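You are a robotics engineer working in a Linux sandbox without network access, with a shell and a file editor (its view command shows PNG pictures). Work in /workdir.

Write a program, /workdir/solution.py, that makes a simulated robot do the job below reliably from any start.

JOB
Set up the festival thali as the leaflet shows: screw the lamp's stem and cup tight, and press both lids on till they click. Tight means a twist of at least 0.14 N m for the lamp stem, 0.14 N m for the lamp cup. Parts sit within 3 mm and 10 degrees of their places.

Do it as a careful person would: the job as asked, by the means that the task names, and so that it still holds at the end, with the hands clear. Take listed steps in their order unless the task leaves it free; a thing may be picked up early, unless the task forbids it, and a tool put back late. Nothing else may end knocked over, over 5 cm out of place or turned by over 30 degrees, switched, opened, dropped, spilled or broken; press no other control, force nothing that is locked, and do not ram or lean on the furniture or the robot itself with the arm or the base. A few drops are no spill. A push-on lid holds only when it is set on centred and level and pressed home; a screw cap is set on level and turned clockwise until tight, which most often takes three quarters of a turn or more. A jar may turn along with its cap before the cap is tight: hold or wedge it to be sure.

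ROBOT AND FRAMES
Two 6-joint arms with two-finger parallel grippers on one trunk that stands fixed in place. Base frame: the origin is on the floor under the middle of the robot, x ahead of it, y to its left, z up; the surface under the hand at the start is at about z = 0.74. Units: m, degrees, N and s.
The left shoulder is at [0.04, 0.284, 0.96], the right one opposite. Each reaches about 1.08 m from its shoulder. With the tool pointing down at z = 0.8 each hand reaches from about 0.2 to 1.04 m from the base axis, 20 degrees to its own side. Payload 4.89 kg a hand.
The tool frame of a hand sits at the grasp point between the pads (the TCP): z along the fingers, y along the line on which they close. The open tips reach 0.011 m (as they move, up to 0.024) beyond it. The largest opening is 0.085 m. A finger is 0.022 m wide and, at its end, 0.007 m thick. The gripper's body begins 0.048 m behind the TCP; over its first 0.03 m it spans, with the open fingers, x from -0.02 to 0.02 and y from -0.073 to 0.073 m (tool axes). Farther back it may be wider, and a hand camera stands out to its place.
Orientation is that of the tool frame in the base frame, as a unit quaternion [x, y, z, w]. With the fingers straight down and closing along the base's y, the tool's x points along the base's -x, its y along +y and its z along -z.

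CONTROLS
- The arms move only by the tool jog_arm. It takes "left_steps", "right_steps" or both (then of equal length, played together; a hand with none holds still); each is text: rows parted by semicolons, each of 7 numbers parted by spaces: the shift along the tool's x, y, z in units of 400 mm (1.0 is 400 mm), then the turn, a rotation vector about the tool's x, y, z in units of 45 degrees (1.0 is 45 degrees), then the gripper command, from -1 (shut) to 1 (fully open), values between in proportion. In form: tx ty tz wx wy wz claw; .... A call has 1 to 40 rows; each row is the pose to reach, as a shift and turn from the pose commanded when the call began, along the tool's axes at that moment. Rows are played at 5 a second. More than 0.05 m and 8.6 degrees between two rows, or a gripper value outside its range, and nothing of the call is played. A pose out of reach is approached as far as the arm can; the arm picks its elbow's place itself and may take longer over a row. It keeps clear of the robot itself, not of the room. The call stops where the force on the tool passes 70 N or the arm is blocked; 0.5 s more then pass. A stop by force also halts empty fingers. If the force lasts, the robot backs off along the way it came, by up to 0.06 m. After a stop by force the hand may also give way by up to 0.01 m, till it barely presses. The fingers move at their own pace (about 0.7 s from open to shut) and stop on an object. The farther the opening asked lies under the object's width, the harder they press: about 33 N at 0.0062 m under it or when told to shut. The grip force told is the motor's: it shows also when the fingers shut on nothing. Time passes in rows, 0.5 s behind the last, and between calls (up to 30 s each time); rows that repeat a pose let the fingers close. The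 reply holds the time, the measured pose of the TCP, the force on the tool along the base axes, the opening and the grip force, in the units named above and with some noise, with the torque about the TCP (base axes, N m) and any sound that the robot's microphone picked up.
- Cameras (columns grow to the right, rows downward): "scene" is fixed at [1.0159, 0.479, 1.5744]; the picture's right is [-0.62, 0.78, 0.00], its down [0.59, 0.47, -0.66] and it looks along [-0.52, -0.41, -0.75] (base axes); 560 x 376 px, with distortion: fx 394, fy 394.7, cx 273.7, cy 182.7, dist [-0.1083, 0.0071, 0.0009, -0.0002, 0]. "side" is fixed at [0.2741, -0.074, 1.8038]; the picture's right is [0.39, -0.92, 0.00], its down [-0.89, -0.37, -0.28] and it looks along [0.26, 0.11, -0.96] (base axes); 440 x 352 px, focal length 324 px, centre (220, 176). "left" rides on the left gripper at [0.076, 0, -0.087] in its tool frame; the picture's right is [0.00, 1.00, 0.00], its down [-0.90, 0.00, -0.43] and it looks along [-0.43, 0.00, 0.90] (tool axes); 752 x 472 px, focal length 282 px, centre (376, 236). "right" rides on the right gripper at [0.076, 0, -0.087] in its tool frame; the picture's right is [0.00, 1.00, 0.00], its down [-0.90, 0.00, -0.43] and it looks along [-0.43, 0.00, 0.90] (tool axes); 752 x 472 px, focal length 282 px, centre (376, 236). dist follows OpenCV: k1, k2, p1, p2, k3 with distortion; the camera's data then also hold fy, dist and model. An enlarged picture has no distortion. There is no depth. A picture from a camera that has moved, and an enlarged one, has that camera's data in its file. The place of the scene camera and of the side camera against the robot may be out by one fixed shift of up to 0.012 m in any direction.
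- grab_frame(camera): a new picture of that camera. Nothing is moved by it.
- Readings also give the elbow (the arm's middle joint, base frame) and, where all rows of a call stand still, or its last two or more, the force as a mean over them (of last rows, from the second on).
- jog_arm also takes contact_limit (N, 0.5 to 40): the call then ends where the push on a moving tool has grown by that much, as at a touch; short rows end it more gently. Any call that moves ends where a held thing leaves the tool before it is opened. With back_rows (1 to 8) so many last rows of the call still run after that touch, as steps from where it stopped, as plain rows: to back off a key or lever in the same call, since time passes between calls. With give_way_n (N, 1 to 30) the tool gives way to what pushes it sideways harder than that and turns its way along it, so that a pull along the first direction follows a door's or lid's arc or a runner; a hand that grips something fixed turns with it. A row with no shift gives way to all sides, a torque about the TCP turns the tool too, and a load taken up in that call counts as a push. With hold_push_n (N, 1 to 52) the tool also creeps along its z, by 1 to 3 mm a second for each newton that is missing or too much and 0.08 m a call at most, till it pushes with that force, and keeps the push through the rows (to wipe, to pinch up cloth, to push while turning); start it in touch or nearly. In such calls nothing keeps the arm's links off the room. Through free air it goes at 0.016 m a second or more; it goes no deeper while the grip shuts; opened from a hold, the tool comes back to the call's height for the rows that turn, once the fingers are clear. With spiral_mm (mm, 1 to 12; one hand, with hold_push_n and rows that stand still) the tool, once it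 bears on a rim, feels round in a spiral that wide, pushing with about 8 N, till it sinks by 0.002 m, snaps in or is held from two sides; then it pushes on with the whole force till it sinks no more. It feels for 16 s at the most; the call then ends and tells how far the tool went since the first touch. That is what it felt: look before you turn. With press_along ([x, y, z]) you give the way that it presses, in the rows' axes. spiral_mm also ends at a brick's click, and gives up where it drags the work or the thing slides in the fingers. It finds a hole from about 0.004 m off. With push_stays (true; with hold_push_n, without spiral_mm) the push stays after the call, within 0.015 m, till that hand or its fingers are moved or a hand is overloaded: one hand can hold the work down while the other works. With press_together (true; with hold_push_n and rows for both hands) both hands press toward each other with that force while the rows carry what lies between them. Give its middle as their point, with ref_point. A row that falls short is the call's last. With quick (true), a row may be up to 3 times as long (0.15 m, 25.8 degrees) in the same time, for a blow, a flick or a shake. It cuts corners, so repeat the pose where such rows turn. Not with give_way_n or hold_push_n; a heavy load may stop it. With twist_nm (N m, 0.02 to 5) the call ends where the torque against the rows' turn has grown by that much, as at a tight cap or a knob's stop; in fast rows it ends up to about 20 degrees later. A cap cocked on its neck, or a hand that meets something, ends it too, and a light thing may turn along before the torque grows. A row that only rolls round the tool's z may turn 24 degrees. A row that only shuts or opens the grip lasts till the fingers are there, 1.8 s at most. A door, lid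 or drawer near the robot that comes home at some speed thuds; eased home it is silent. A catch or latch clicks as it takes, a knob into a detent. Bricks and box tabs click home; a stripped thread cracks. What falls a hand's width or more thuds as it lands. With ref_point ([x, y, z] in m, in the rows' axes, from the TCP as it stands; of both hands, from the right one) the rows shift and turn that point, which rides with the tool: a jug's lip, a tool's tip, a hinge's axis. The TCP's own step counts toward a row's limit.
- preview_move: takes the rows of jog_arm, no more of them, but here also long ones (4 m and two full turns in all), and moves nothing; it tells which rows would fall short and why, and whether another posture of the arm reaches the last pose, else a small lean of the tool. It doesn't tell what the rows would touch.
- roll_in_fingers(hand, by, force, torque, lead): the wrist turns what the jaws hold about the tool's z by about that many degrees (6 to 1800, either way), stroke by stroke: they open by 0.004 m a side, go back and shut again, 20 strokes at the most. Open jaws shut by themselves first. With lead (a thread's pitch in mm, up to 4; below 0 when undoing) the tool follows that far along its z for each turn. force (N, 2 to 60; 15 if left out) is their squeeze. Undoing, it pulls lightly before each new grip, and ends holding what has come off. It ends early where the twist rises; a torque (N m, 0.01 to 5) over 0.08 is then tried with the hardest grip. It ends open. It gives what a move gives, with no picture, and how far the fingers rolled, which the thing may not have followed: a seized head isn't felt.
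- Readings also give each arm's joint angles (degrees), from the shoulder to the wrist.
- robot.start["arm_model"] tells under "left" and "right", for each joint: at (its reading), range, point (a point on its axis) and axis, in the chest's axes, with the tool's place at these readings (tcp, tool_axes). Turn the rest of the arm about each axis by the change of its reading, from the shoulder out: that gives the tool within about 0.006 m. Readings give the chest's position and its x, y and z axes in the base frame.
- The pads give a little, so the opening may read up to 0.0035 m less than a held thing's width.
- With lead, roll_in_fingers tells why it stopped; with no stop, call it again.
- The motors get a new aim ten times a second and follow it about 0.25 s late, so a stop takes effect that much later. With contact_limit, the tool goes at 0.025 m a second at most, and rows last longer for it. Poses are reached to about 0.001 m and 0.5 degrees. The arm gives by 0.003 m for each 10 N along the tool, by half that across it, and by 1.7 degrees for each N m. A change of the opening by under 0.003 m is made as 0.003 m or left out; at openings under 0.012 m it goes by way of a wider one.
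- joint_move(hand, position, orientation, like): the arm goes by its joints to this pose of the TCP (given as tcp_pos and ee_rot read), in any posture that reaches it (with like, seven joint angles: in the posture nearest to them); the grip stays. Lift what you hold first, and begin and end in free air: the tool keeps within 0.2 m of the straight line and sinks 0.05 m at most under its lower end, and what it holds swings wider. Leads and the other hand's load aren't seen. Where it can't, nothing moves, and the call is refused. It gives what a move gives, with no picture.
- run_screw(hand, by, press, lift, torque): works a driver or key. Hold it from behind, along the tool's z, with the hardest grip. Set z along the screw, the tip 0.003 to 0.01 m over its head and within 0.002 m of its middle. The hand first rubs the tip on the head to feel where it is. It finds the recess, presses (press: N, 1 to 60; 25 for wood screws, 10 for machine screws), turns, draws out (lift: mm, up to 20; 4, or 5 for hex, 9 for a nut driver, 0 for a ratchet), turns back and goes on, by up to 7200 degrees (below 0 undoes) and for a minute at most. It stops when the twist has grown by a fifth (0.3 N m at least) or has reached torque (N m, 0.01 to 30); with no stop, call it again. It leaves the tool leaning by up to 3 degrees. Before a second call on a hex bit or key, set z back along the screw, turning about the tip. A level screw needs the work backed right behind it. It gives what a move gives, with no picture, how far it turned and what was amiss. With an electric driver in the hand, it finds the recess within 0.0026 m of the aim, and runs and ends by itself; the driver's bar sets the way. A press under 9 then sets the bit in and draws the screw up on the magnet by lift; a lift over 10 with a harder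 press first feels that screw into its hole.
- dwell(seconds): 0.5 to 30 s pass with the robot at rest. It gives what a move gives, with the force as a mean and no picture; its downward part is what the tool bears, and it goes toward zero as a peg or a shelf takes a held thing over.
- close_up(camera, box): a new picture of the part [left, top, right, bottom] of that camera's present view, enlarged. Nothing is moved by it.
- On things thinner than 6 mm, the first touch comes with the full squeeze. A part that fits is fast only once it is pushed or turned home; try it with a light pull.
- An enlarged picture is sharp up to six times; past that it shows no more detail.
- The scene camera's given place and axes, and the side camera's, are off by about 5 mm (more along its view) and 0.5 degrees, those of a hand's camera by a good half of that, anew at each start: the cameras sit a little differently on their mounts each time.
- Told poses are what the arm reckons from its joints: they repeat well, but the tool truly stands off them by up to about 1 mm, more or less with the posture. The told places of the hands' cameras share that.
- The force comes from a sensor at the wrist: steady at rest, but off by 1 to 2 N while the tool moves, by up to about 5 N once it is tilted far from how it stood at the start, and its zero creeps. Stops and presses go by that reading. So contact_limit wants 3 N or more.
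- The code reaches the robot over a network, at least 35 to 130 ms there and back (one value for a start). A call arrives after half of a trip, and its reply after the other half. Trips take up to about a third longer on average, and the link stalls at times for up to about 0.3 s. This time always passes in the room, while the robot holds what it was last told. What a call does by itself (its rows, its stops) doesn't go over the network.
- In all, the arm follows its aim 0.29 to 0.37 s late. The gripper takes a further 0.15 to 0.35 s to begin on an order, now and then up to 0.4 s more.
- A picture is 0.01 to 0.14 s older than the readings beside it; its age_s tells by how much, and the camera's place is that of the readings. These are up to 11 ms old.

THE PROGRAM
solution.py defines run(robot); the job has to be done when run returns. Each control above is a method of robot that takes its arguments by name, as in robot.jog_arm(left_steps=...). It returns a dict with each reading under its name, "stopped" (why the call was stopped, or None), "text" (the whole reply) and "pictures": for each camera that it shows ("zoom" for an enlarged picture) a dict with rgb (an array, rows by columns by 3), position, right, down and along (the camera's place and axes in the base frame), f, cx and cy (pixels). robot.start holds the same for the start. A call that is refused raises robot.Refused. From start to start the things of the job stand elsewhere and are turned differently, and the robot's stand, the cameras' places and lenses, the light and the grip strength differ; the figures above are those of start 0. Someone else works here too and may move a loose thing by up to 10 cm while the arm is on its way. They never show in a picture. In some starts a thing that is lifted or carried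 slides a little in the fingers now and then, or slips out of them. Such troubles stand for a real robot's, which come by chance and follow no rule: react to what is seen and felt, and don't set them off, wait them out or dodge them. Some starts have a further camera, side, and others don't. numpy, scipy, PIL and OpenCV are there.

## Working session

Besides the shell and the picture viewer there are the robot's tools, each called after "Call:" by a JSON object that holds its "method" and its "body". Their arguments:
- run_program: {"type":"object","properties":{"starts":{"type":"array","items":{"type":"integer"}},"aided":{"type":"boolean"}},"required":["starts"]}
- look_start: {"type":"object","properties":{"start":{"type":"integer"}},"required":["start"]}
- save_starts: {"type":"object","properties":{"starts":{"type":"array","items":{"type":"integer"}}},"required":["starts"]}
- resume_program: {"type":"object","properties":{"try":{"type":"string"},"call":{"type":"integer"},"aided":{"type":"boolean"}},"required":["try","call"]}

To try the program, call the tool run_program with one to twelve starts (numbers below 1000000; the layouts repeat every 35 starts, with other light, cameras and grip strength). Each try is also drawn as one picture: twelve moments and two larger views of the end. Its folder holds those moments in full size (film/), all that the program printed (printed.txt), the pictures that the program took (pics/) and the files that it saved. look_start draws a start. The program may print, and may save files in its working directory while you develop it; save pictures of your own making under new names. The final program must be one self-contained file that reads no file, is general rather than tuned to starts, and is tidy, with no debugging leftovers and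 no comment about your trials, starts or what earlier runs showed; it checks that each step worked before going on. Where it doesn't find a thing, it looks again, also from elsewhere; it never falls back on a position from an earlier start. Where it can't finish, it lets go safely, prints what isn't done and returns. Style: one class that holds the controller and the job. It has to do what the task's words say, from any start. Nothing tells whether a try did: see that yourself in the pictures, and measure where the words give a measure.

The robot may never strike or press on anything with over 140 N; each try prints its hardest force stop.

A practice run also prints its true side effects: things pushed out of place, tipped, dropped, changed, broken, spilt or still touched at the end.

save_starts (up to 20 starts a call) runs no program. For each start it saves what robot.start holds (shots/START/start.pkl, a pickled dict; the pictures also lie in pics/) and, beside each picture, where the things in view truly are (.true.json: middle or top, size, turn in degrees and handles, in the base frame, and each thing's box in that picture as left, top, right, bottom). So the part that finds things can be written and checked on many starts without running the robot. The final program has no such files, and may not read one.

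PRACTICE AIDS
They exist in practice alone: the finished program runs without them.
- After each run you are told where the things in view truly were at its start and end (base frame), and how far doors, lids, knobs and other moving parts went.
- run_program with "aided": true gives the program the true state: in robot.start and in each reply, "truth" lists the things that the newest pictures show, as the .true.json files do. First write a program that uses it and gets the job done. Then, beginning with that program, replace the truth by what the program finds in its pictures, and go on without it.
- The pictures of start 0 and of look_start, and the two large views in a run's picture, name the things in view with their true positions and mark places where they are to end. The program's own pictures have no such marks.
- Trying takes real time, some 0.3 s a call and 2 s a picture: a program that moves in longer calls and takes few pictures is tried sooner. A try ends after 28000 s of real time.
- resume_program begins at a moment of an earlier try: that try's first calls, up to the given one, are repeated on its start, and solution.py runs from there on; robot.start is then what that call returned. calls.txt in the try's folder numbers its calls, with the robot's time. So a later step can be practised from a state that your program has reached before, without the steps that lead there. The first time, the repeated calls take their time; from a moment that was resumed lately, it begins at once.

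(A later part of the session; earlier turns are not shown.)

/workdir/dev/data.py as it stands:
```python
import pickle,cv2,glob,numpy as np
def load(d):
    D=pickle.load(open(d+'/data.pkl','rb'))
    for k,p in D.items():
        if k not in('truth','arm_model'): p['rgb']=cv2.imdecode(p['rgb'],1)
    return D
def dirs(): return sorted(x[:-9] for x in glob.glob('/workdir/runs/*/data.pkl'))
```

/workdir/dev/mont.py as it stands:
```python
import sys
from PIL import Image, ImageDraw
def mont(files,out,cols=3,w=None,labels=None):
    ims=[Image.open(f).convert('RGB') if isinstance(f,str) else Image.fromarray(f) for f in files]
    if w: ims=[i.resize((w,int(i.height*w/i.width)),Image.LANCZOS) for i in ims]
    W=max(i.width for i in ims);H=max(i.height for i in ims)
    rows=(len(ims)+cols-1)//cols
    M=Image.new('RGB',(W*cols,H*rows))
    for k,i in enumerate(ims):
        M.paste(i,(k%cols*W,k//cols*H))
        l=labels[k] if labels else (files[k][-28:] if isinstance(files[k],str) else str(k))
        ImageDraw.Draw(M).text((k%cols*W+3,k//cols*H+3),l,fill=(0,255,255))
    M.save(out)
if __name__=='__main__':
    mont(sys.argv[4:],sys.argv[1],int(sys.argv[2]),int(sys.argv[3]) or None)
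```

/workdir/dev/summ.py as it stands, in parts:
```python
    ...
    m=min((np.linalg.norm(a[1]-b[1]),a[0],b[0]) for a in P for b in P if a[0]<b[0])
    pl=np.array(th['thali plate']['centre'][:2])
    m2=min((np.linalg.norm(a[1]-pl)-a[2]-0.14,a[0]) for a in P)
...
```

View /tmp/m.png

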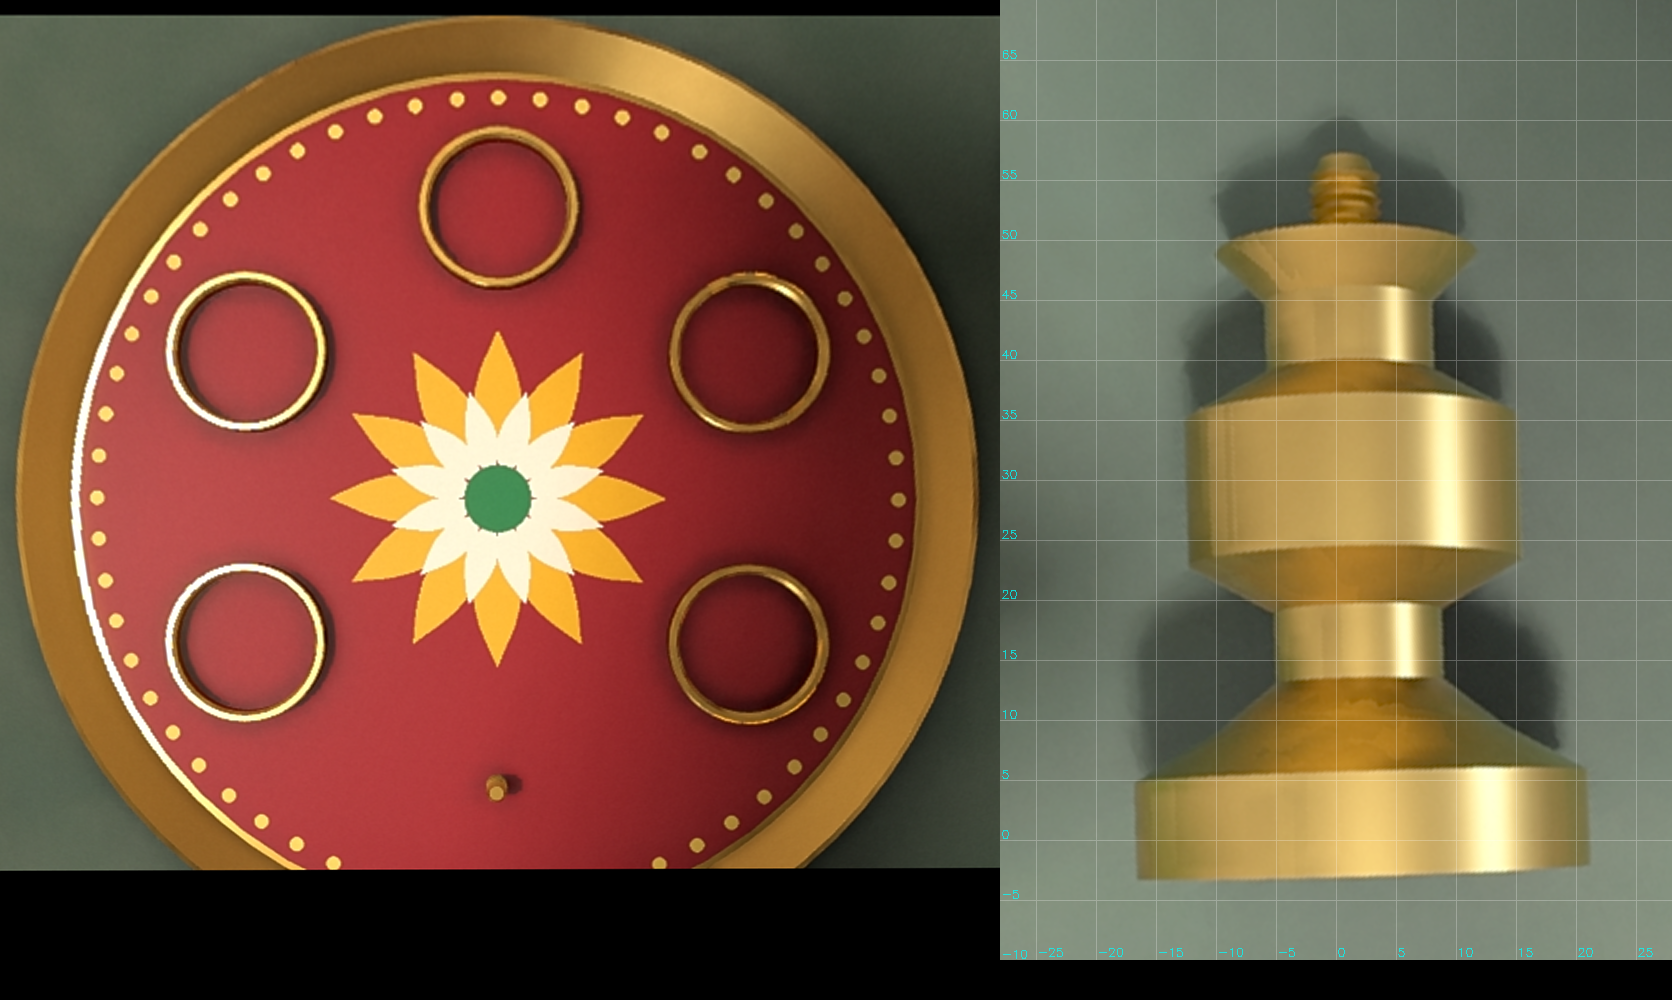

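```bash
mkdir -p /workdir/src; cd /workdir/src; cat > a_head.py <<'E'
"""Sets up the festival thali with two arms and their hand cameras.

Each part is known by its shape and paint, and is found by fitting that model to close-ups.
It is stood upright if it lies, measured again in the fingers, seated by feel and then looked at.

Lengths are in metres unless a table says millimetres. A pose is a 4 x 4 matrix. The frame of a
part has its origin in the middle of its foot and z along its axis.
"""
from functools import lru_cache
from itertools import product
from types import SimpleNamespace

import cv2
import numpy as np
from scipy.optimize import linear_sum_assignment
from scipy.spatial.transform import Rotation

MM = 0.001
UP = np.array([0.0, 0.0, 1.0])
E
cat > b_parts.py <<'E'

# ------------------------------------------------------------------------------------- the kit

# Outlines of the turned parts from the foot up: radius and height in mm. A word names the paint
# of the stretches that follow it.
POT = ("{0} 0,0 19,0 19.8,.8 19.8,26 brass 16.3,26 16.3,31 15.3,32 {1} 14.5,32.2 0,32.2")
LID = ("{0} 0,7 16.7,7 16.7,.8 17.5,0 20.3,0 20.3,9 10.5,13.5 brass 5,13.7 5,17 6.8,18 6.8,24.5 "
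       "5.5,26 0,26")
OUTLINES = {
    "stem": "brass 0,9 3.2,9 3.2,0 19,0 19,8 7,16 7,22 14,26 14,38.5 7,42.5 7,48.5 11,52 2.8,52 "
            "2.8,60 0,60",
    "cup": "brass 0,9 3.2,9 3.2,0 12,0 14.2,3.3 23,9.2 24,12.3 24,18.3 23.3,19 20.3,19 19.6,18.3 "
           "19.6,13 0,13",
    "bowl": "steel 0,0 19.8,0 19.8,7.5 26.5,12 27.5,23 25.5,23 15,4 0,4",
    "rice pot": POT.format("green", "white"),
    "powder pot": POT.format("red", "powder"),
    "laddoo": "paper 0,0 13.7,0 18.2,13.3 orange 17,13.3 17.6,18.4 17,23 15.2,27.2 12.4,30.8 8.8,33.6 "
              "4.6,35.4 0,36",
    "rice lid": LID.format("green"),
    "powder lid": LID.format("red"),
    "bell": "brass 0,0 19.8,0 19.8,5.5 15.3,14 13.4,28 6,35 4.9,40 4.9,60 7.3,63 7.3,70 2,76 0,76",
    "urn": "copper 0,0 19.8,0 19.8,8 23.5,12.3 26.2,17 red 28,22 copper 28,28 26.8,32.3 24.5,37.4 "
           "20.7,42 15.9,45.9 15.9,52.8 18.9,57 18.9,58 13,58 12.5,48 0,48",
    "tea light": "steel 0,0 19,0 white 19,16 0,16",
    "crown": "leaf 0,0 11.8,0 11.8,8.5 17.5,8.5 17.5,19 11.4,19 11.4,10 0,10",
    "coconut": "brown 0,0 10.8,0 10.8,9.6 13.8,13 16,17.5 17.1,22 17.3,26.5 16.6,31 15,35.3 12.2,39 "
               "8.5,42.5 5.5,45 2,53 0,53",
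}
# One of the crown's five leaves: distance from the axis, half width and height in mm.
LEAF = [(17.5, 3.5, 17), (22, 6.5, 27), (25.7, 4.5, 35.3), (29, 0, 43)]
PLATE_RADIUS, PLATE_FLOOR, PLATE_RIM = 0.14, 0.004, 0.016
SEAT_CIRCLE, RING_RADII, RING_HEIGHT = 0.086, (0.0207, 0.0237), 0.005
BOARD_SIZE = np.array([0.32, 0.8, 0.009])
PAINTS = "brass steel green white red powder paper orange copper leaf brown board wood".split()
E
cat > c_geom.py <<'E'


# ------------------------------------------------------------------------------------ geometry

def unit(vector):
    return vector / np.maximum(np.linalg.norm(vector, axis=-1, keepdims=True), 1e-12)


def angle_between(a, b):
    return float(np.degrees(np.arccos(np.clip(unit(a) @ unit(b), -1, 1))))


def pose_of(place=(0, 0, 0), axes=np.eye(3)):
    pose = np.eye(4)
    pose[:3, :3], pose[:3, 3] = axes, place
    return pose


def turn(axis, degrees):
    """The rotation matrix about an axis."""
    return Rotation.from_rotvec(unit(np.asarray(axis, float)) * degrees, degrees=True).as_matrix()


def swing(a, b):
    """The least rotation that takes direction a to direction b."""
    axis = np.cross(a, b)
    if np.linalg.norm(axis) < 1e-9:
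        axis = np.cross(a, (0.6, 0.64, 0.48))
    return turn(axis, angle_between(a, b))


def apply(pose, points):
    return np.asarray(points) @ pose[:3, :3].T + pose[:3, 3]


def inverse(pose):
    return pose_of(-pose[:3, 3] @ pose[:3, :3], pose[:3, :3].T)


def shifted(pose, by):
    return pose_of(pose[:3, 3] + by, pose[:3, :3])


def turned(pose, rotation, about):
    return pose_of(about + rotation @ (pose[:3, 3] - about), rotation @ pose[:3, :3])


def tilt_of(pose):
    return angle_between(pose[:3, 2], UP)


def heading(degrees):
    """Level unit vectors at these angles from x."""
    angle = np.radians(degrees)
    return np.stack([np.cos(angle), np.sin(angle), np.zeros_like(angle)], -1)


def bearing(vector):
    return float(np.degrees(np.arctan2(vector[1], vector[0])))


# -------------------------------------------------------------------------------------- shapes
#
# A shape has wires and a skin. A wire row is a point of an edge, its tangent, the normals of the
# two faces that meet there and how clearly the edge shows when both are in view. A skin row is a
# surface point, its normal, its area and the number of its paint.

def wire_rows(points, tangents, face_a, face_b, clarity):
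    columns = np.broadcast_arrays(points, tangents, face_a, face_b)
    return np.hstack([*columns, np.full((len(points), 1), clarity)])


def polygon_wires(corners, face_a, face_b, spacing):
    rows = []
    for a, b in zip(corners, np.roll(corners, -1, axis=0)):
        count = max(1, round(np.linalg.norm(b - a) / spacing))
        along = (np.arange(count)[:, None] + 0.5) / count
        rows.append(wire_rows(a + along * (b - a), unit(b - a), face_a, face_b, 1.0))
    return np.vstack(rows)


def circle_wires(middle, radius, count):
    angles = np.arange(count) * 360 / count
    return wire_rows(middle + radius * heading(angles), heading(angles + 90), UP, UP, 1.0)


def flat_shape(wires):
    """A shape that consists of lines alone."""
    return SimpleNamespace(wires=wires, outline=None, skin=None, leaves=[], middle=np.zeros(3))


def parse_outline(text):
    corners, paints = [], []
    for word in text.split():
        if word in PAINTS:
            paint = PAINTS.index(word)
        else:
            corners.append([float(value) * MM for value in word.split(",")])
            paints.append(paint)
    return np.array(corners), paints[:-1]


def turned_shape(outline, paints, spacing=0.0022):
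    steps = np.diff(outline, axis=0)
    normals = unit(steps[:, ::-1] * (1, -1))
    wires, skin = [], []

    def ring(radius, gap):
        count = max(6, round(2 * np.pi * radius / gap))
        return (np.arange(count) + 0.5) * 360 / count

    def spun(pair, angles):
        return pair[0] * heading(angles) + pair[1] * UP

    for k in range(1, len(outline) - 1):
        angles = ring(outline[k, 0], spacing)
        bend = angle_between(normals[k - 1], normals[k])
        clarity = 1.0 if paints[k - 1] != paints[k] else 0.5 * (bend > 25)
        wires.append(wire_rows(spun(outline[k], angles), heading(angles + 90),
                               spun(normals[k - 1], angles), spun(normals[k], angles), clarity))
    for start, step, normal, paint in zip(outline, steps, normals, paints):
        length = np.linalg.norm(step)
        count = max(1, round(length / 0.004))
        for point in start + (np.arange(count)[:, None] + 0.5) / count * step:
            angles = ring(point[0], 0.005)
            area = 2 * np.pi * point[0] * length / count / len(angles)
            skin.append(np.hstack([spun(point, angles), spun(normal, angles),
                                   np.tile((area, paint), (len(angles), 1))]))
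    radius, height = outline.max(axis=0)
    solid = np.zeros((round(height / GRAIN) + 9, round(radius / GRAIN) + 9), np.uint8)
    mirrored = np.vstack([outline, outline[::-1] * (-1, 1)])
    cv2.fillPoly(solid, [np.round((mirrored / GRAIN + (0, 4)) * 16).astype(np.int32)], 1, shift=4)
    return SimpleNamespace(outline=outline, normals=normals, wires=np.vstack(wires), skin=np.vstack(skin),
                           solid=cv2.erode(solid, np.ones((5, 5), np.uint8)) > 0, leaves=[],
                           radius=radius, height=height, middle=height / 2 * UP)


def add_leaves(shape):
    spine = np.array(LEAF) * MM
    corners = np.vstack([spine, spine[-2::-1] * (1, -1, 1)])
    normal = unit(np.cross((0, 1, 0), spine[-1] - spine[0]))
    blade = np.array([(a + b) / 2 * (1, side, 1) for a, b in zip(spine, spine[1:])
                      for side in (-0.6, 0, 0.6)])
    for angle in range(0, 360, 72):
        spin = turn(UP, angle)
        leaf, face = corners @ spin.T, spin @ normal
        shape.leaves.append((leaf, face))
        shape.wires = np.vstack([shape.wires, polygon_wires(leaf, face, -face, 0.0022)])
        for side in (face, -face):
            rest = np.tile([*side, 2.8e-5, PAINTS.index("leaf")], (len(blade), 1))
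            shape.skin = np.vstack([shape.skin, np.hstack([blade @ spin.T, rest])])
    shape.radius, shape.height = spine[-1, 0], spine[-1, 2]
    shape.middle = shape.height / 2 * UP


GRAIN = 0.0002


@lru_cache(maxsize=None)
def shape_of(name):
    shape = turned_shape(*parse_outline(OUTLINES[name]))
    if name == "crown":
        add_leaves(shape)
    shape.cloud = np.vstack([shape.wires[::2, :3], shape.skin[:, :3]])
    return shape


def hidden_by_shape(shape, points, eye):
    """Which points the shape hides from the eye; all is in the shape's own frame."""
    rays = unit(eye - points)
    nearest = np.maximum(np.sum((shape.middle - points) * rays, axis=1) - 0.04, 0)
    reach = np.geomspace(0.001, 0.07, 22)
    samples = points[:, None] + (nearest[:, None] + reach)[..., None] * rays[:, None]
    rows, columns = shape.solid.shape
    row = np.clip(samples[..., 2] / GRAIN + 4.5, 0, rows - 1).astype(int)
    column = np.minimum(np.hypot(samples[..., 0], samples[..., 1]) / GRAIN + 0.5, columns - 1).astype(int)
    hidden = shape.solid[row, column].any(axis=1)
    for corners, face in shape.leaves:
        slope = rays @ face
        distance = (corners[0] - points) @ face / np.where(abs(slope) < 1e-6, 1e-6, slope)
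        inward = np.cross(face, np.roll(corners, -1, axis=0) - corners)
        sides = (points + distance[:, None] * rays) @ inward.T - np.sum(inward * corners, axis=1)
        hidden |= (distance > 0.002) & ((sides > 0).all(axis=1) | (sides < 0).all(axis=1))
    return hidden


def edges_seen(shape, eye):
    """Points, tangents and weights of the shape's edges that show from the eye."""
    wires = shape.wires
    sight = eye - wires[:, :3]
    face_a, face_b = np.sum(sight * wires[:, 6:9], 1) > 0, np.sum(sight * wires[:, 9:12], 1) > 0
    rows = np.hstack([wires[:, :6], np.where(face_a != face_b, 1.0, face_a * wires[:, 12])[:, None]])
    if shape.outline is not None:
        flanks = [rows]
        for a, b, (out, up) in zip(shape.outline, shape.outline[1:], shape.normals):
            cosine = (a[0] - up * (eye[2] - a[1]) / out) / (np.hypot(*eye[:2]) + 1e-9) if out > 0.01 else 1
            count = round(np.hypot(*(b - a)) / 0.0018)
            if abs(cosine) < 1 and count:
                line = a + (np.arange(count)[:, None] + 0.5) / count * (b - a)
                for way in heading(bearing(eye) + np.degrees(np.arccos(cosine)) * np.array([-1, 1])):
                    basis = np.array([way, UP])
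                    flanks.append(np.hstack([line @ basis, np.tile([*unit(b - a) @ basis, 1], (count, 1))]))
        rows = np.vstack(flanks)
    rows = rows[rows[:, 6] > 0]
    if shape.outline is not None:
        rows = rows[~hidden_by_shape(shape, rows[:, :3], eye)]
    foreshortening = np.linalg.norm(np.cross(rows[:, 3:6], unit(eye - rows[:, :3])), axis=1)
    return rows[:, :3], rows[:, 3:6], rows[:, 6] * foreshortening


def skin_seen(shape, eye):
    """Points, paints and apparent areas of the shape's skin that show from the eye."""
    facing = np.sum(unit(eye - shape.skin[:, :3]) * shape.skin[:, 3:6], axis=1)
    front = np.flatnonzero(facing > 0.2)
    front = front[~hidden_by_shape(shape, shape.skin[front, :3], eye)]
    return shape.skin[front, :3], shape.skin[front, 7].astype(int), shape.skin[front, 6] * facing[front]


@lru_cache(maxsize=None)
def plate_marks():
    """The print on the plate's floor: its dots and the heart of the flower."""
    dots = [circle_wires(0.12 * way, 0.0022, 6) for way in heading(np.arange(0, 360, 6))]
    return flat_shape(np.vstack([*dots, circle_wires(np.zeros(3), 0.01, 24)]))


# ------------------------------------------------------------------------------------ the hand

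def tip_reach(opening):
    """How far the fingertips stand beyond the TCP."""
    return np.sqrt(0.05715 ** 2 - (opening / 2 - 0.0058) ** 2) - 0.0328


def hand_boxes(opening):
    """Low and high corners of boxes, in the tool frame, that enclose the hand. The pads come first."""
    half, tip = opening / 2 / MM, tip_reach(opening) / MM
    finger = [(11, half, half + 7, tip - 38, tip),
              (8, half + 7, half + 13, tip - 42, tip - 6.5),
              (17, half, half + 22, tip - 52, tip - 38),
              (17, half, min(half + 36, 73), tip - 68, tip - 45),
              (19, 0, max(half + 31, 65), -96, tip - 68)]
    boxes = [((-x, min(side * a, side * b), back), (x, max(side * a, side * b), front))
             for x, a, b, back, front in finger for side in (-1, 1)]
    boxes += [((-20, -half - 5, -80), (20, half + 5, -46)), ((-40, -42, -190), (40, 42, -76)),
              ((40, -24, -126), (102, 24, -78)), ((-58, -24, -131), (-32, 24, -78)),
              ((-50, -50, -310), (50, 50, -190))]
    return np.array(boxes) * MM


def hidden_by_hand(points, eye, opening):
    """Which points the fingers hide from the eye; all is in the tool frame."""
    boxes = hand_boxes(opening)[:11] + np.array([[-0.0006], [0.0006]])
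    rays = eye - points
    crossings = (boxes[None] - points[:, None, None]) / np.where(rays == 0, 1e-9, rays)[:, None, None]
    enter, leave = crossings.min(axis=2).max(axis=2), crossings.max(axis=2).min(axis=2)
    return ((enter < leave) & (leave > 0) & (enter < 1)).any(axis=1)
E
cat > d_vision.py <<'E'


# -------------------------------------------------------------------------------------- vision
#
# A view holds a picture (rgb, f, centre), the pose of its camera (x right, y down, z along) and
# the pose and opening of the hand that carries the camera.

def project(view, points):
    local = apply(inverse(view.camera), points)
    return view.centre + view.f * local[..., :2] / np.maximum(local[..., 2:], 1e-3)


def ray_to_level(view, pixel, height):
    """Where the ray through a pixel meets the level plane at this height."""
    ray = view.camera[:3, :3] @ np.append((np.asarray(pixel) - view.centre) / view.f, 1)
    return view.camera[:3, 3] + ray * (height - view.camera[2, 3]) / min(ray[2], -1e-3)


def sample(image, pixels):
    pixels = np.asarray(pixels, np.float32)
    flat = pixels.reshape(len(pixels), -1, 2)
    values = cv2.remap(image, flat, None, cv2.INTER_LINEAR, borderMode=cv2.BORDER_CONSTANT)
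    return values.reshape(pixels.shape[:-1] + image.shape[2:])


def focus(view, point, radius, grain):
    """The view as a camera would see it that looks straight at the point, with its edges measured."""
    sight = point - view.camera[:3, 3]
    axes = swing(view.camera[:3, 2], sight) @ view.camera[:3, :3]
    half = round(radius / grain)
    near = SimpleNamespace(**vars(view))
    near.camera, near.grain = pose_of(view.camera[:3, 3], axes), grain
    near.f, near.centre = np.linalg.norm(sight) / grain, np.array([half, half], float)

    def lens(of):
        return np.array([[of.f, 0, of.centre[0]], [0, of.f, of.centre[1]], [0, 0, 1]])

    def warp(image):
        mapping = lens(near) @ axes.T @ view.camera[:3, :3] @ np.linalg.inv(lens(view))
        return cv2.warpPerspective(image, mapping, (2 * half + 1,) * 2, borderMode=cv2.BORDER_REPLICATE)

    shrink = view.f / near.f
    near.rgb = warp(cv2.GaussianBlur(view.rgb, (0, 0), max(0.6, 0.45 * shrink)))
    inside = np.zeros(view.rgb.shape[:2], np.float32)
    inside[3:-3, 3:-3] = 1
    near.inside = warp(inside)
    log = np.log(cv2.GaussianBlur(near.rgb, (0, 0), 0.8) + 15)
    grey = log.mean(axis=2, keepdims=True)
    channels = 0.6 * grey + 1.6 * (log - grey)
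    dx, dy = cv2.Sobel(channels, -1, 1, 0, scale=1 / 8), cv2.Sobel(channels, -1, 0, 1, scale=1 / 8)
    near.tensor = np.dstack([(dx * dx).sum(2), (dx * dy).sum(2), (dy * dy).sum(2)])
    near.faint = 0.012 + 2 * np.sqrt(np.percentile(near.tensor[..., 0] + near.tensor[..., 2], 30))
    return near


def edge_strength(view, tensor, across):
    """From 0 to 1: how clearly the picture has an edge square to this direction."""
    x, y = across[..., 0], across[..., 1]
    normal = tensor[..., 0] * x * x + 2 * tensor[..., 1] * x * y + tensor[..., 2] * y * y
    along = tensor[..., 0] + tensor[..., 2] - normal
    contrast = np.maximum(normal - 5 * along, 0)
    return np.sqrt(contrast), contrast / (contrast + view.faint ** 2)


def in_sight(view, points, blockers):
    """Which points are in the picture and hidden by neither the fingers nor a blocker."""
    eye, to_tool = view.camera[:3, 3], inverse(view.tool)
    seen = sample(view.inside, project(view, points)) > 0.99
    seen &= ~hidden_by_hand(apply(to_tool, points), apply(to_tool, eye), view.opening)
    for shape, pose in blockers:
        seen &= ~hidden_by_shape(shape, apply(inverse(pose), points), apply(inverse(pose), eye))
    return seen


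def model_edges(view, shape, pose, blockers=()):
    """The edges that the shape would show: own points, own tangents and weights."""
    points, tangents, weights = edges_seen(shape, apply(inverse(pose), view.camera[:3, 3]))
    seen = in_sight(view, apply(pose, points), blockers)
    return points[seen], tangents[seen], weights[seen]


def pixels_and_normals(view, pose, points, tangents):
    pixels = project(view, apply(pose, points))
    along = unit(project(view, apply(pose, points + tangents * 1e-4)) - pixels)
    return pixels, along[:, ::-1] * (1, -1)


def match_edges(view, pixels, across, spread):
    """For each model edge: the offset in pixels of the likeliest edge near it, and the trust in it."""
    reach = int(2.5 * spread + 2)
    steps = np.arange(-reach, reach + 1)
    tensor = sample(view.tensor, pixels[:, None] + steps[:, None] * across[:, None])
    contrast, strength = edge_strength(view, tensor, across[:, None])
    before, at, after = contrast[:, :-2], contrast[:, 1:-1], contrast[:, 2:]
    peaks = (at >= before) & (at > after)
    offsets = steps[1:-1] + np.where(peaks, (after - before) / (4 * at - 2 * (before + after) + 1e-9), 0)
    trust = peaks * strength[:, 1:-1] * np.exp(-0.5 * (offsets / spread) ** 2)
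    best = np.arange(len(pixels)), (trust * np.sqrt(at)).argmax(axis=1)
    return offsets[best], trust[best]


def edge_equations(view, pose, edges, spread):
    """Edge points in the base frame, how their offsets change as they move, the offsets and weights."""
    points, tangents, weights = edges
    pixels, across = pixels_and_normals(view, pose, points, tangents)
    offsets, trust = match_edges(view, pixels, across, spread / view.grain)
    world = apply(pose, points)
    local = apply(inverse(view.camera), world)
    inward = -np.sum(across * local[:, :2], axis=1) / local[:, 2]
    slopes = np.column_stack([across, inward]) * view.f / local[:, 2:] @ view.camera[:3, :3].T
    return world, slopes * view.grain, offsets * view.grain, weights * trust


def refine(views, shape, pose, spreads, free=range(6), blockers=(), gap=None):
    """Draws the shape's edges onto those of the pictures.

    The spreads say how far to look in each round. Of the shifts along and the turns about x, y
    and z, only the free ones change. Where gap is given, it tells how high a pose floats.
    """
    free, scale = list(free), np.array([1, 1, 1, 40, 40, 40])
    for spread in spreads:
        edges = [model_edges(view, shape, pose, blockers) for view in views]
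        for _ in range(3):
            middle = apply(pose, shape.middle)
            matrix, vector = np.eye(6) * 0.02, np.zeros(6)
            for view, seen in zip(views, edges):
                if len(seen[0]):
                    world, slopes, offsets, weights = edge_equations(view, pose, seen, spread)
                    rows = np.hstack([slopes, np.cross(world - middle, slopes)]) * scale
                    matrix += rows.T @ (rows * weights[:, None])
                    vector += rows.T @ (offsets * weights)
            if gap:
                matrix[2, 2] += 1.0
                vector[2] -= gap(pose)
            step = np.zeros(6)
            step[free] = np.linalg.solve(matrix[np.ix_(free, free)], vector[free]) * scale[free]
            pose = shifted(turned(pose, Rotation.from_rotvec(step[3:]).as_matrix(), middle), step[:3])
    return pose


def edge_support(view, shape, pose, blockers=(), spread=0.0004):
    """The share of the shape's edges that the picture bears out."""
    edges = model_edges(view, shape, pose, blockers)
    if len(edges[0]) < 12:
        return 0.0
    return float(edge_equations(view, pose, edges, spread)[3].sum() / edges[2].sum())
E
cat > ../dev/vis.py <<'E'
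import sys,glob
sys.path.insert(0,'/workdir/dev')
for _f in sorted(glob.glob('/workdir/src/[a-f]_*.py')): exec(compile(open(_f).read(),_f,'exec'))
from data import *
from mont import mont
TN={'stem':'lamp stem','cup':'lamp cup','bowl':'sweet bowl','rice pot':'rice pot','powder pot':'powder pot','laddoo':'laddoo sweet','rice lid':'rice pot lid','powder lid':'powder pot lid','bell':'hand bell','urn':'copper urn','tea light':'tea light','crown':'leaf crown','coconut':'model coconut'}
_a=np.radians(25.45)
MOUNT=pose_of([.0768,0,-.0861],np.array([[0,1,0],[-np.cos(_a),0,-np.sin(_a)],[-np.sin(_a),0,np.cos(_a)]]).T)
def mkview(p,corr=np.eye(4),opening=.085):
    R=Rotation.from_matrix(np.stack([p['right'],p['down'],p['along']],1)).as_matrix()
    cam=pose_of(p['position'],R)
    return SimpleNamespace(rgb=p['rgb'].astype(np.float32),f=p['f'],centre=np.array([p['cx']-.5,p['cy']-.5]),camera=cam@corr,tool=cam@inverse(MOUNT),opening=opening)
def overlay(view,shape,pose,blockers=(),zoom=1,spread=.0004):
    im=np.clip(view.rgb,0,255).astype(np.uint8); im=cv2.resize(im,None,fx=zoom,fy=zoom,interpolation=cv2.INTER_CUBIC)
    e=model_edges(view,shape,pose,blockers)
    if len(e[0])==0: return im
    px,ac=pixels_and_normals(view,pose,e[0],e[1]); off,tr=match_edges(view,px,ac,spread/view.grain)
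    for u,t in zip(px,tr): cv2.circle(im,tuple(np.round(((u+.5)*zoom-.5)*16).astype(int)),14,(0,255,255) if t>.4 else (255,0,255),-1,cv2.LINE_AA,4)
    return im
E
cat > ../dev/cal.py <<'E'
from vis import *
import time
def calibrate(views,plate,spreads=(.004,.003,.002,.001,.0005,.0004),shape=None):
    shape=shape or plate_marks(); corr=np.eye(4)
    told=[v.camera for v in views]
    for spread in spreads:
      for _ in range(3):
        A=np.diag([1e-3]*3+[1e-3]+[.01]*3+[.3]*3); b=np.zeros(10)
        b[4:7]=-.01*corr[:3,3]; b[7:]=-.3*Rotation.from_matrix(corr[:3,:3]).as_rotvec()*.1
        for v in views:
            w,s,o,wt=edge_equations(v,plate,model_edges(v,shape,plate),spread)
            ax=v.mounted[:3,:3]
            rows=np.hstack([s,np.cross(w-plate[:3,3],s)[:,2:]*10,-s@ax,-np.cross(w-v.camera[:3,3],s)@ax*10])
            A+=rows.T@(rows*wt[:,None]); b+=rows.T@(o*wt)
        x=np.linalg.solve(A,b)
        plate=shifted(turned(plate,turn(UP,np.degrees(x[3]*10)),plate[:3,3]),x[:3])
        d=pose_of(x[4:7],Rotation.from_rotvec(x[7:]*10).as_matrix()); corr=corr@d
        for v in views:
            new=v.mounted@d; v.camera=new@inverse(v.mounted)@v.camera; v.mounted=new
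    return plate,corr
if __name__=='__main__':
  C={}
  for d in dirs():
    D=load(d); c=np.array(D['truth']['thali plate']['centre']); c[2]=.753
    for h in('left','right'):
        vs=[]
        for i in range(3):
            v=mkview(D[h+'_cal%d'%i]); v.mounted=v.camera; vs.append(focus(v,c,.17,.0005))
        plate,corr=calibrate(vs,pose_of(c))
        C[d,h]=corr
        print(d[-7:],h,np.round((plate[:3,3]-c)*1e3,2),round(bearing(plate[:3,0]),2),np.round(corr[:3,3]*1e3,2),np.round(Rotation.from_matrix(corr[:3,:3]).as_rotvec(degrees=True),2),[round(edge_support(v,plate_marks(),plate),2) for v in vs])
  pickle.dump(C,open('/tmp/corr.pkl','wb'))
  mont([overlay(v,plate_marks(),plate) for v in vs],'/tmp/m.png',3)
E
cd ../dev; time python3 cal.py
```

```text
start37 left [0.11 0.25 1.3 ] 0.25 [-1.1   0.33 -0.77] [ 0.11  0.19 -0.37] [0.87, 0.91, 0.8]
start37 right [-0.87  0.81  0.98] 0.08 [-1.26  0.24  0.77] [-0.09  0.06  0.14] [0.86, 0.91, 0.78]
start38 left [-0.87  0.61 -0.47] 0.38 [-13.85   1.15   6.97] [ 1.13  2.15 -0.2 ] [0.34, 0.21, 0.18]
start38 right [0.03 0.02 1.64] 0.05 [ 0.21 -2.29  0.53] [-0.06  0.26  0.02] [0.81, 0.9, 0.75]
start44 left [0.24 0.33 1.39] 0.16 [-1.24  1.19  4.84] [-0.06  0.01  0.12] [0.86, 0.9, 0.78]
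start44 right [0.67 0.93 1.15] -0.91 [  0.64 -15.56   4.96] [-1.67 -0.35  0.48] [0.12, 0.21, 0.19]
start45 left [-0.78  1.88  0.59] 0.07 [-0.47 -2.68 13.44] [-0.28 -0.33 -0.02] [0.17, 0.2, 0.11]
start45 right [-0.42  1.11  1.84] 0.28 [13.7  -7.59  2.91] [-0.87 -2.11 -0.55] [0.19, 0.2, 0.15]
start63 left [0.19 1.92 1.53] 0.4 [ 1.6  -0.44 18.91] [-0.16 -0.47 -0.07] [0.14, 0.15, 0.13]
start63 right [0.06 0.11 0.68] 0.64 [ 0.81 -1.36  7.15] [-0.05  0.4  -0.43] [0.82, 0.88, 0.75]
start69 left [-0.43 -0.36  0.59] -0.46 [ 0.47  1.04 -3.39] [-0.09 -0.36  0.64] [0.82, 0.88, 0.77]
start69 right [-1.09  0.28 -1.96] -0.44 [  7.53 -13.6   10.78] [-2.31 -1.3  -0.74] [0.11, 0.17, 0.14]
real	0m6.524s
user	0m5.910s
sys	0m0.429s
```

```bash
cd /workdir/src; python3 - <<'E'
s=open('c_geom.py').read()
a=s.index('@lru_cache(maxsize=None)\ndef plate_marks'); b=s.index('# ------------------------------------------------------------------------------------ the hand')
s=s[:a]+'''@lru_cache(maxsize=None)
def plate_marks(rings=False):
    """The print on the plate's floor and, if asked, the tops of its rings."""
    wires = [circle_wires(0.12 * way, 0.0022, 6) for way in heading(np.arange(0, 360, 6))]
    wires.append(circle_wires(np.zeros(3), 0.01, 24))
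    petal = np.array(PETAL) * MM
    for angle, side in product(range(0, 360, 30), (-1, 1)):
        line = petal * (1, side, 1) @ turn(UP, angle).T
        wires.append(wire_rows((line[1:] + line[:-1]) / 2, unit(np.diff(line, axis=0)), UP, UP, 1.0))
    if rings:
        wires += [circle_wires(SEAT_CIRCLE * way + RING_HEIGHT * UP, radius, 24)
                  for way in heading(np.arange(-120, 121, 60)) for radius in RING_RADII]
    return flat_shape(np.vstack(wires))


'''+s[b:]
open('c_geom.py','w').write(s)
s=open('b_parts.py').read()
s=s.replace('BOARD_SIZE','PETAL = [(50, 0, 0), (46, 2.1, 0), (42, 3.9, 0), (38, 5.4, 0), (34, 6.6, 0)]\nBOARD_SIZE')
open('b_parts.py','w').write(s)
E
cat >> d_vision.py <<'E'


def evidence_maps(view):
    """One map for each of twelve edge directions, widened so that a near miss counts."""
    maps = [edge_strength(view, view.tensor, way)[1] for way in heading(np.arange(12) * 15.0)]
    widened = [cv2.GaussianBlur(cv2.dilate(np.float32(m), np.ones((3, 3))), (0, 0), 1.0) for m in maps]
    return np.array(widened) * view.inside


def sweep(view, shape, guesses, reach):
    """Slides the shape over the picture. A guess is a pose and the rolls about the line of sight to
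    try with it. Gives a score and the best pose for each, the highest score first."""
    if not hasattr(view, "maps"):
        view.maps = evidence_maps(view)
    reach = round(reach / view.grain / 2) * 2
    maps = np.pad(view.maps, ((0, 0), (reach, reach), (reach, reach)))
    size, last = maps.shape[1], view.maps.shape[1] - 1
    shifts = np.array(list(product(range(-reach, reach + 1, 2), repeat=2)))
    eye, axes, results = view.camera[:3, 3], view.camera[:3, :3], []
    for pose, rolls in guesses:
        points, tangents, weights = edges_seen(shape, apply(inverse(pose), eye))
        pixels, across = pixels_and_normals(view, pose, points, tangents)
        directions = np.degrees(np.arctan2(across[:, 1], across[:, 0]))
        weights = np.float32(weights / weights.sum())
        for roll in rolls:
            spots = (pixels - view.centre) @ turn(UP, roll)[:2, :2].T + view.centre
            column, row = np.clip(np.round(spots), 0, last).astype(int).T + reach
            layer = np.round((directions + roll) / 15).astype(int) % 12
            scores = weights @ maps.take(((layer * size + row) * size + column)[:, None] + shifts @ (1, size))
            best = scores.argmax()
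            moved = axes[:, :2] @ shifts[best] * view.grain
            results.append((float(scores[best]), shifted(turned(pose, turn(axes[:, 2], roll), eye), moved)))
    return sorted(results, key=lambda result: -result[0])


def any_attitude(view, shape, middle):
    """Guesses for a part whose middle is on the line of sight, turned any way."""
    axes = view.camera[:3, :3]
    guesses = []
    for lean, spin in product(range(0, 181, 12), range(0, 72, 12) if shape.leaves else [0]):
        attitude = axes @ turn((1, 0, 0), lean) @ turn(UP, spin)
        count = max(1, round(30 * np.sin(np.radians(lean))))
        guesses.append((pose_of(middle - attitude @ shape.middle, attitude), np.arange(count) * 360 / count))
    return guesses


def distinct(results, shape, count):
    """The best poses of a sweep that differ clearly from each other."""
    poses = []
    for _, pose in results:
        if len(poses) < count and all(angle_between(pose[:3, 2], other[:3, 2]) > 17 for other in poses):
            poses.append(pose)
    return poses


def fit_plate(view, guess, turns, reach, rings=False, blockers=()):
    """The pose of the plate's floor as one view shows it, and the support for it."""
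    marks = plate_marks(rings)
    near = focus(view, guess[:3, 3], 0.135 + reach, 0.0009)
    along = near.camera[:3, 2]
    guesses = [(shifted(turned(guess, turn(UP, angle), guess[:3, 3]), depth * along), [0])
               for angle in turns for depth in (-0.005, 0, 0.005)]
    fits = [refine([near], marks, pose, (0.0015, 0.001), blockers=blockers)
            for _, pose in sweep(near, marks, guesses, reach)[:4]]
    pose = max(fits, key=lambda fit: edge_support(near, marks, fit, blockers, 0.0007))
    near, marks = focus(view, pose[:3, 3], 0.13, 0.0004), plate_marks()
    pose = refine([near], marks, pose, (0.0007, 0.0004), blockers=blockers)
    return pose, edge_support(near, marks, pose, blockers)


def solve_mount(views, plates):
    """The shift and turn of a hand camera that bring its views of the plate to agree, and the plate."""
    marks = plate_marks().wires[::7, :3]
    targets = [project(view, apply(plate, marks)) / view.f for view, plate in zip(views, plates)]

    def unpack(x):
        return (pose_of(x[:3], Rotation.from_rotvec(x[3:6]).as_matrix()),
                pose_of(x[6:9], turn(UP, np.degrees(x[9]))))

    def errors(x):
        fault, plate = unpack(x)
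        local = [apply(inverse(view.camera @ fault) @ plate, marks) for view in views]
        misses = [(p[:, :2] / p[:, 2:] + view.centre / view.f - target).ravel()
                  for p, view, target in zip(local, views, targets)]
        return np.concatenate(misses + [x[:3] * 0.2, x[3:6] * 0.1])

    result = least_squares(errors, [0] * 6 + [*plates[0][:3, 3], np.radians(bearing(plates[0][:3, 0]))])
    return (*unpack(result.x), float(np.sqrt(np.mean(result.fun ** 2))))
E
sed -i 's/import linear_sum_assignment/import least_squares, linear_sum_assignment/' a_head.py
cat > ../dev/cal.py <<'E'
from vis import *
import time,os
C=pickle.load(open('/workdir/dev/corr.pkl','rb')) if os.path.exists('/workdir/dev/corr.pkl') and len(sys.argv)<2 else {}
for d in dirs():
    if (d,'left') in C: continue
    D=load(d); c=np.array(D['truth']['thali plate']['centre']); c[2]=.753
    for h in('left','right'):
        vs=[mkview(D[h+'_cal%d'%i]) for i in range(3)]
        t=time.time()
        fits=[fit_plate(v,pose_of(c),np.arange(-2,3,1.),.012,True) for v in vs]
        corr,plate,rms=solve_mount(vs,[f[0] for f in fits])
        C[d,h]=corr
        print(d[-7:],h,np.round((plate[:3,3]-c)*1e3,2),round(bearing(plate[:3,0]),2),np.round(corr[:3,3]*1e3,2),np.round(Rotation.from_matrix(corr[:3,:3]).as_rotvec(degrees=True),2),[round(f[1],2) for f in fits],'%.2fmm'%(rms*300),'%.1fs'%(time.time()-t))
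pickle.dump(C,open('/workdir/dev/corr.pkl','wb'))
E
cd ../dev; python3 cal.py 1
```

```text
start37 left [0.12 0.23 1.28] 0.23 [-1.12  0.42 -0.65] [ 0.13  0.18 -0.35] [0.83, 0.88, 0.74] 0.05mm 0.5s
start37 right [-0.85  0.76  1.06] 0.0 [-1.24  0.28  0.77] [-0.09  0.03  0.21] [0.82, 0.89, 0.73] 0.07mm 0.5s
start38 left [-0.52  0.75  0.93] -0.42 [-0.32 -0.7  -1.45] [ 0.35 -0.63 -0.01] [0.82, 0.87, 0.72] 0.12mm 0.5s
start38 right [0.03 0.01 1.65] 0.03 [ 0.23 -2.19  0.65] [-0.04  0.25  0.03] [0.76, 0.86, 0.67] 0.03mm 0.5s
start44 left [0.22 0.33 1.4 ] 0.21 [-1.33  1.28  4.95] [-0.03  0.04  0.08] [0.81, 0.86, 0.71] 0.05mm 0.4s
start44 right [0.52 0.82 1.16] -0.02 [ 0.26 -3.72 -3.78] [ 0.15 -0.06 -0.04] [0.8, 0.88, 0.71] 0.07mm 0.5s
start45 left [-0.39  1.1   1.1 ] -0.08 [-1.22  1.69  1.04] [-0.25 -0.36  0.25] [0.87, 0.91, 0.8] 0.06mm 0.5s
start45 right [0.17 0.46 1.29] -0.27 [ 2.3  -1.43 -4.48] [-0.07 -0.14  0.63] [0.81, 0.88, 0.72] 0.10mm 0.5s
start63 left [0.06 0.12 0.9 ] 0.01 [-2.04  3.72 10.26] [-0.01  0.11  0.02] [0.8, 0.87, 0.69] 0.08mm 0.5s
start63 right [0.08 0.1  0.67] 0.64 [ 0.49 -1.28  7.28] [-0.04  0.45 -0.41] [0.8, 0.87, 0.71] 0.12mm 0.5s
start69 left [-0.42 -0.33  0.61] -0.57 [ 0.93  1.21 -3.23] [-0.05 -0.46  0.7 ] [0.8, 0.87, 0.72] 0.11mm 0.5s
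start69 right [-0.3   0.    0.61] 0.22 [-0.19  0.87 -0.26] [-0.47  0.16 -0.37] [0.62, 0.75, 0.5] 0.10mm 0.5s
```

```bash
cd /workdir
cat > dev/fitall.py <<'E'
from vis import *
import time
C=pickle.load(open('/workdir/dev/corr.pkl','rb'))
def truth_of(p,n,D):
    for t in p['truth'] or []:
        if t['name']==TN[n]: return t
    return D['truth'][TN[n]]
def locate(v,n,c,count=6):
    sh=shape_of(n)
    co=focus(v,c,.058,.0006); fi=focus(v,c,.058,.0003)
    ps=distinct(sweep(co,sh,any_attitude(co,sh,c),.008),sh,count)
    ps=[refine([co],sh,p,(.0015,.001,.0007)) for p in ps]
    p=max(ps,key=lambda p:edge_support(co,sh,p,spread=.0006))
    p=refine([fi],sh,p,(.0007,.0004,.0004))
    return p,fi
if __name__=='__main__':
  F={}; ims=[]
  for d in dirs():
    D=load(d)
    for n in TN:
        s='%s %-10s'%(d[-7:],n)
        for k in('near_','far_'):
            p=D.get(k+TN[n])
            if p is None: continue
            t=truth_of(p,n,D); c=np.array(t['centre']); v=mkview(p,C[d,p['hand']]); t0=time.time()
            pose,fi=locate(v,n,c); sh=shape_of(n)
            e=(apply(pose,sh.middle)-c)*1e3; sup=edge_support(fi,sh,pose)
            ok=np.linalg.norm(e)<(5 if k=='near_' else 15) and abs(tilt_of(pose)-t['tilt'])<6
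            F[d,k,n]=(pose,ok,c,t['tilt'])
            s+=' | %5.1f %5.1f %5.1f  %3.0f/%3d  %.2f %s'%(*e,tilt_of(pose),t['tilt'],sup,' ' if ok else '*')
            if k=='near_' and d==dirs()[0]: ims.append(overlay(focus(v,c,.04,.0002),sh,pose))
        if d==dirs()[0] or '*' in s: print(s,'%.1fs'%(time.time()-t0))
  pickle.dump(F,open('/workdir/dev/fits.pkl','wb'))
  mont(ims,'/tmp/m.png',5,380)
E
cd dev; python3 fitall.py
```

```text
start37 stem       |   0.5  -0.1  -1.4   99/ 99  0.76   |   0.3   0.3  -4.0   99/ 99  0.77   0.2s
start37 cup        |   0.2   0.2   0.1    1/  0  0.81   |   1.3   0.0  -0.9    7/  0  0.76 * 0.2s
start37 bowl       |   0.6  -0.2  -0.5    0/  0  0.79   |   0.6  -0.3  -1.8    2/  0  0.87   0.1s
start37 rice pot   |   0.1   0.1   0.8   20/ 18  0.84   |   0.9  -0.7   2.0   18/ 18  0.85   0.2s
start37 powder pot |  -2.0   0.5  -2.7  177/  0  0.77 * |  -1.4   1.0   0.1  180/  0  0.73 * 0.2s
start37 laddoo     |  -1.0   0.8   0.6   23/  0  0.93 * |  -0.9   1.0  -4.5    5/  0  0.86   0.1s
start37 rice lid   |   0.5   0.2  -4.1    0/  0  0.84   |   2.4   3.4  -9.2    0/  0  0.86   0.1s
start37 powder lid |   1.3   0.8  -3.6    0/  0  0.88   |   2.7   1.2  -7.6    0/  0  0.84   0.1s
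start37 bell       |  -0.7   0.7   0.1    0/  0  0.69   |  -1.5   1.8   2.1    0/  0  0.69   0.2s
start37 urn        |  -0.4   0.9  -0.9   15/ 16  0.74   |   0.6   1.9   1.4    4/ 16  0.45 * 0.2s
start37 tea light  |   0.4  -0.1  -2.9    0/  0  0.87   |  -1.0  -0.3  -5.1    1/  0  0.87   0.1s
start37 crown      |   0.3   2.9   1.1   48/ 49  0.59   |   2.2   2.6   4.4   48/ 49  0.47   0.5s
start37 coconut    |  -0.6   0.6  -0.7    0/  0  0.81   |  -1.1   0.5  -0.4   34/  0  0.83 * 0.1s
start38 cup        |  -0.1   0.9  -1.0    2/  0  0.76   |   2.8  -0.6  -7.2   10/  0  0.64 * 0.2s
start38 rice pot   |  -1.1   0.2  -0.6   28/ 28  0.67   |   0.1  -2.4  -4.5  154/ 28  0.71 * 0.2s
start38 powder pot |  -1.0   0.6  -2.5  177/  0  0.78 * |  -0.4  -0.2   4.0    1/  0  0.79   0.2s
start38 laddoo     |  -0.2  -0.1   1.0   23/  0  0.92 * |   0.4   0.3  -3.1   14/  0  0.85 * 0.1s
start38 bell       |  -0.1  -0.7   0.1    0/  0  0.70   |  17.1 -14.7 -62.9  141/  0  0.63 * 0.1s
start38 coconut    |  -0.6   0.3  -0.2   79/ 82  0.78   |  -3.0   0.6   2.6   37/ 82  0.65 * 0.1s
start44 cup        |   0.4   0.1  -0.0    1/  0  0.78   |   1.5  -1.1  -1.6   11/  0  0.74 * 0.2s
start44 rice pot   |   0.0   0.3   0.6    0/  0  0.85   |   9.0  -0.7 -27.3  165/  0  0.64 * 0.1s
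start44 powder pot |  -0.1   0.2  -3.7  179/  0  0.81 * |   0.6   0.8   1.4    3/  0  0.82   0.1s
start44 laddoo     |  -0.4  -2.7  -1.2   22/151  0.61 * |  -5.3  -0.3   8.7   33/151  0.72 * 0.1s
start44 rice lid   |   2.1   1.0  -5.2    1/  0  0.80 * |   0.5  -3.2  -9.0    0/  0  0.80   0.2s
start44 bell       |   0.1   0.4   0.2    1/  0  0.69   |   7.8  16.1 -66.1  152/  0  0.72 * 0.1s
start44 urn        |   0.3   0.5   0.1    0/  0  0.81   |   0.8  -0.1 -11.1  179/  0  0.75 * 0.2s
start44 coconut    |  -0.5   1.0   1.5   25/  0  0.75 * |   0.9  -0.1  -0.9   30/  0  0.80 * 0.1s
start45 cup        |  -0.5   0.7  -0.6    2/  0  0.79   |  -1.1  -0.2  -0.1    8/  0  0.79 * 0.2s
start45 rice pot   |  -1.1  -0.2  -3.9  179/  0  0.70 * |  -0.7  -1.2   3.6    1/  0  0.73   0.2s
start45 powder pot |  -0.5  -0.5  -3.3  179/  0  0.81 * |  -0.1  -0.2   3.2    0/  0  0.84   0.1s
start45 laddoo     |   0.3   0.2  -0.5   22/  0  0.95 * |  -0.8  -0.7  -4.4   19/  0  0.84 * 0.1s
start45 bell       |  -0.0  -0.1   0.1    1/  0  0.70   |  -6.1   3.3 -68.1  169/  0  0.97 * 0.1s
start45 tea light  |   0.2   2.7  -3.7  164/ 18  0.80 * |   0.4   2.2  -3.0   17/ 18  0.83   0.1s
start45 coconut    |  -0.4  -0.0   0.4    6/  0  0.78   |  -0.0   1.7   0.1    8/  0  0.82 * 0.1s
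start63 cup        |  -1.6   2.0  -3.8   21/ 27  0.65 * |  -5.6  -0.3   5.3  151/ 27  0.60 * 0.2s
start63 laddoo     |  -0.5   0.2   0.6   23/  0  0.93 * |  -0.2  -0.2  -4.7    9/  0  0.86 * 0.1s
start63 rice lid   |   0.3   1.7  -5.4    1/  0  0.79 * |   3.0  -0.5 -10.1    1/  0  0.80   0.1s
start63 coconut    |  -0.2   0.0  -1.2    2/  0  0.80   |  -1.7   3.0   1.5   41/  0  0.80 * 0.1s
start69 laddoo     |  -0.3   0.5  -0.2   22/  0  0.93 * |  -0.8  -0.5  -4.4    4/  0  0.83   0.1s
start69 urn        |   3.1  -5.3  -0.1    0/  0  0.82 * |  -1.5   0.1   1.2    1/  0  0.79   0.2s
start69 tea light  |   0.5  -0.0  -2.1    2/  0  0.86   |   0.4   1.9  -3.1  166/  0  0.92 * 0.1s
start69 coconut    |  -1.5   0.6   0.7   19/  0  0.79 * |  -0.4  -0.2  -1.9   16/  0  0.83 * 0.1s
```

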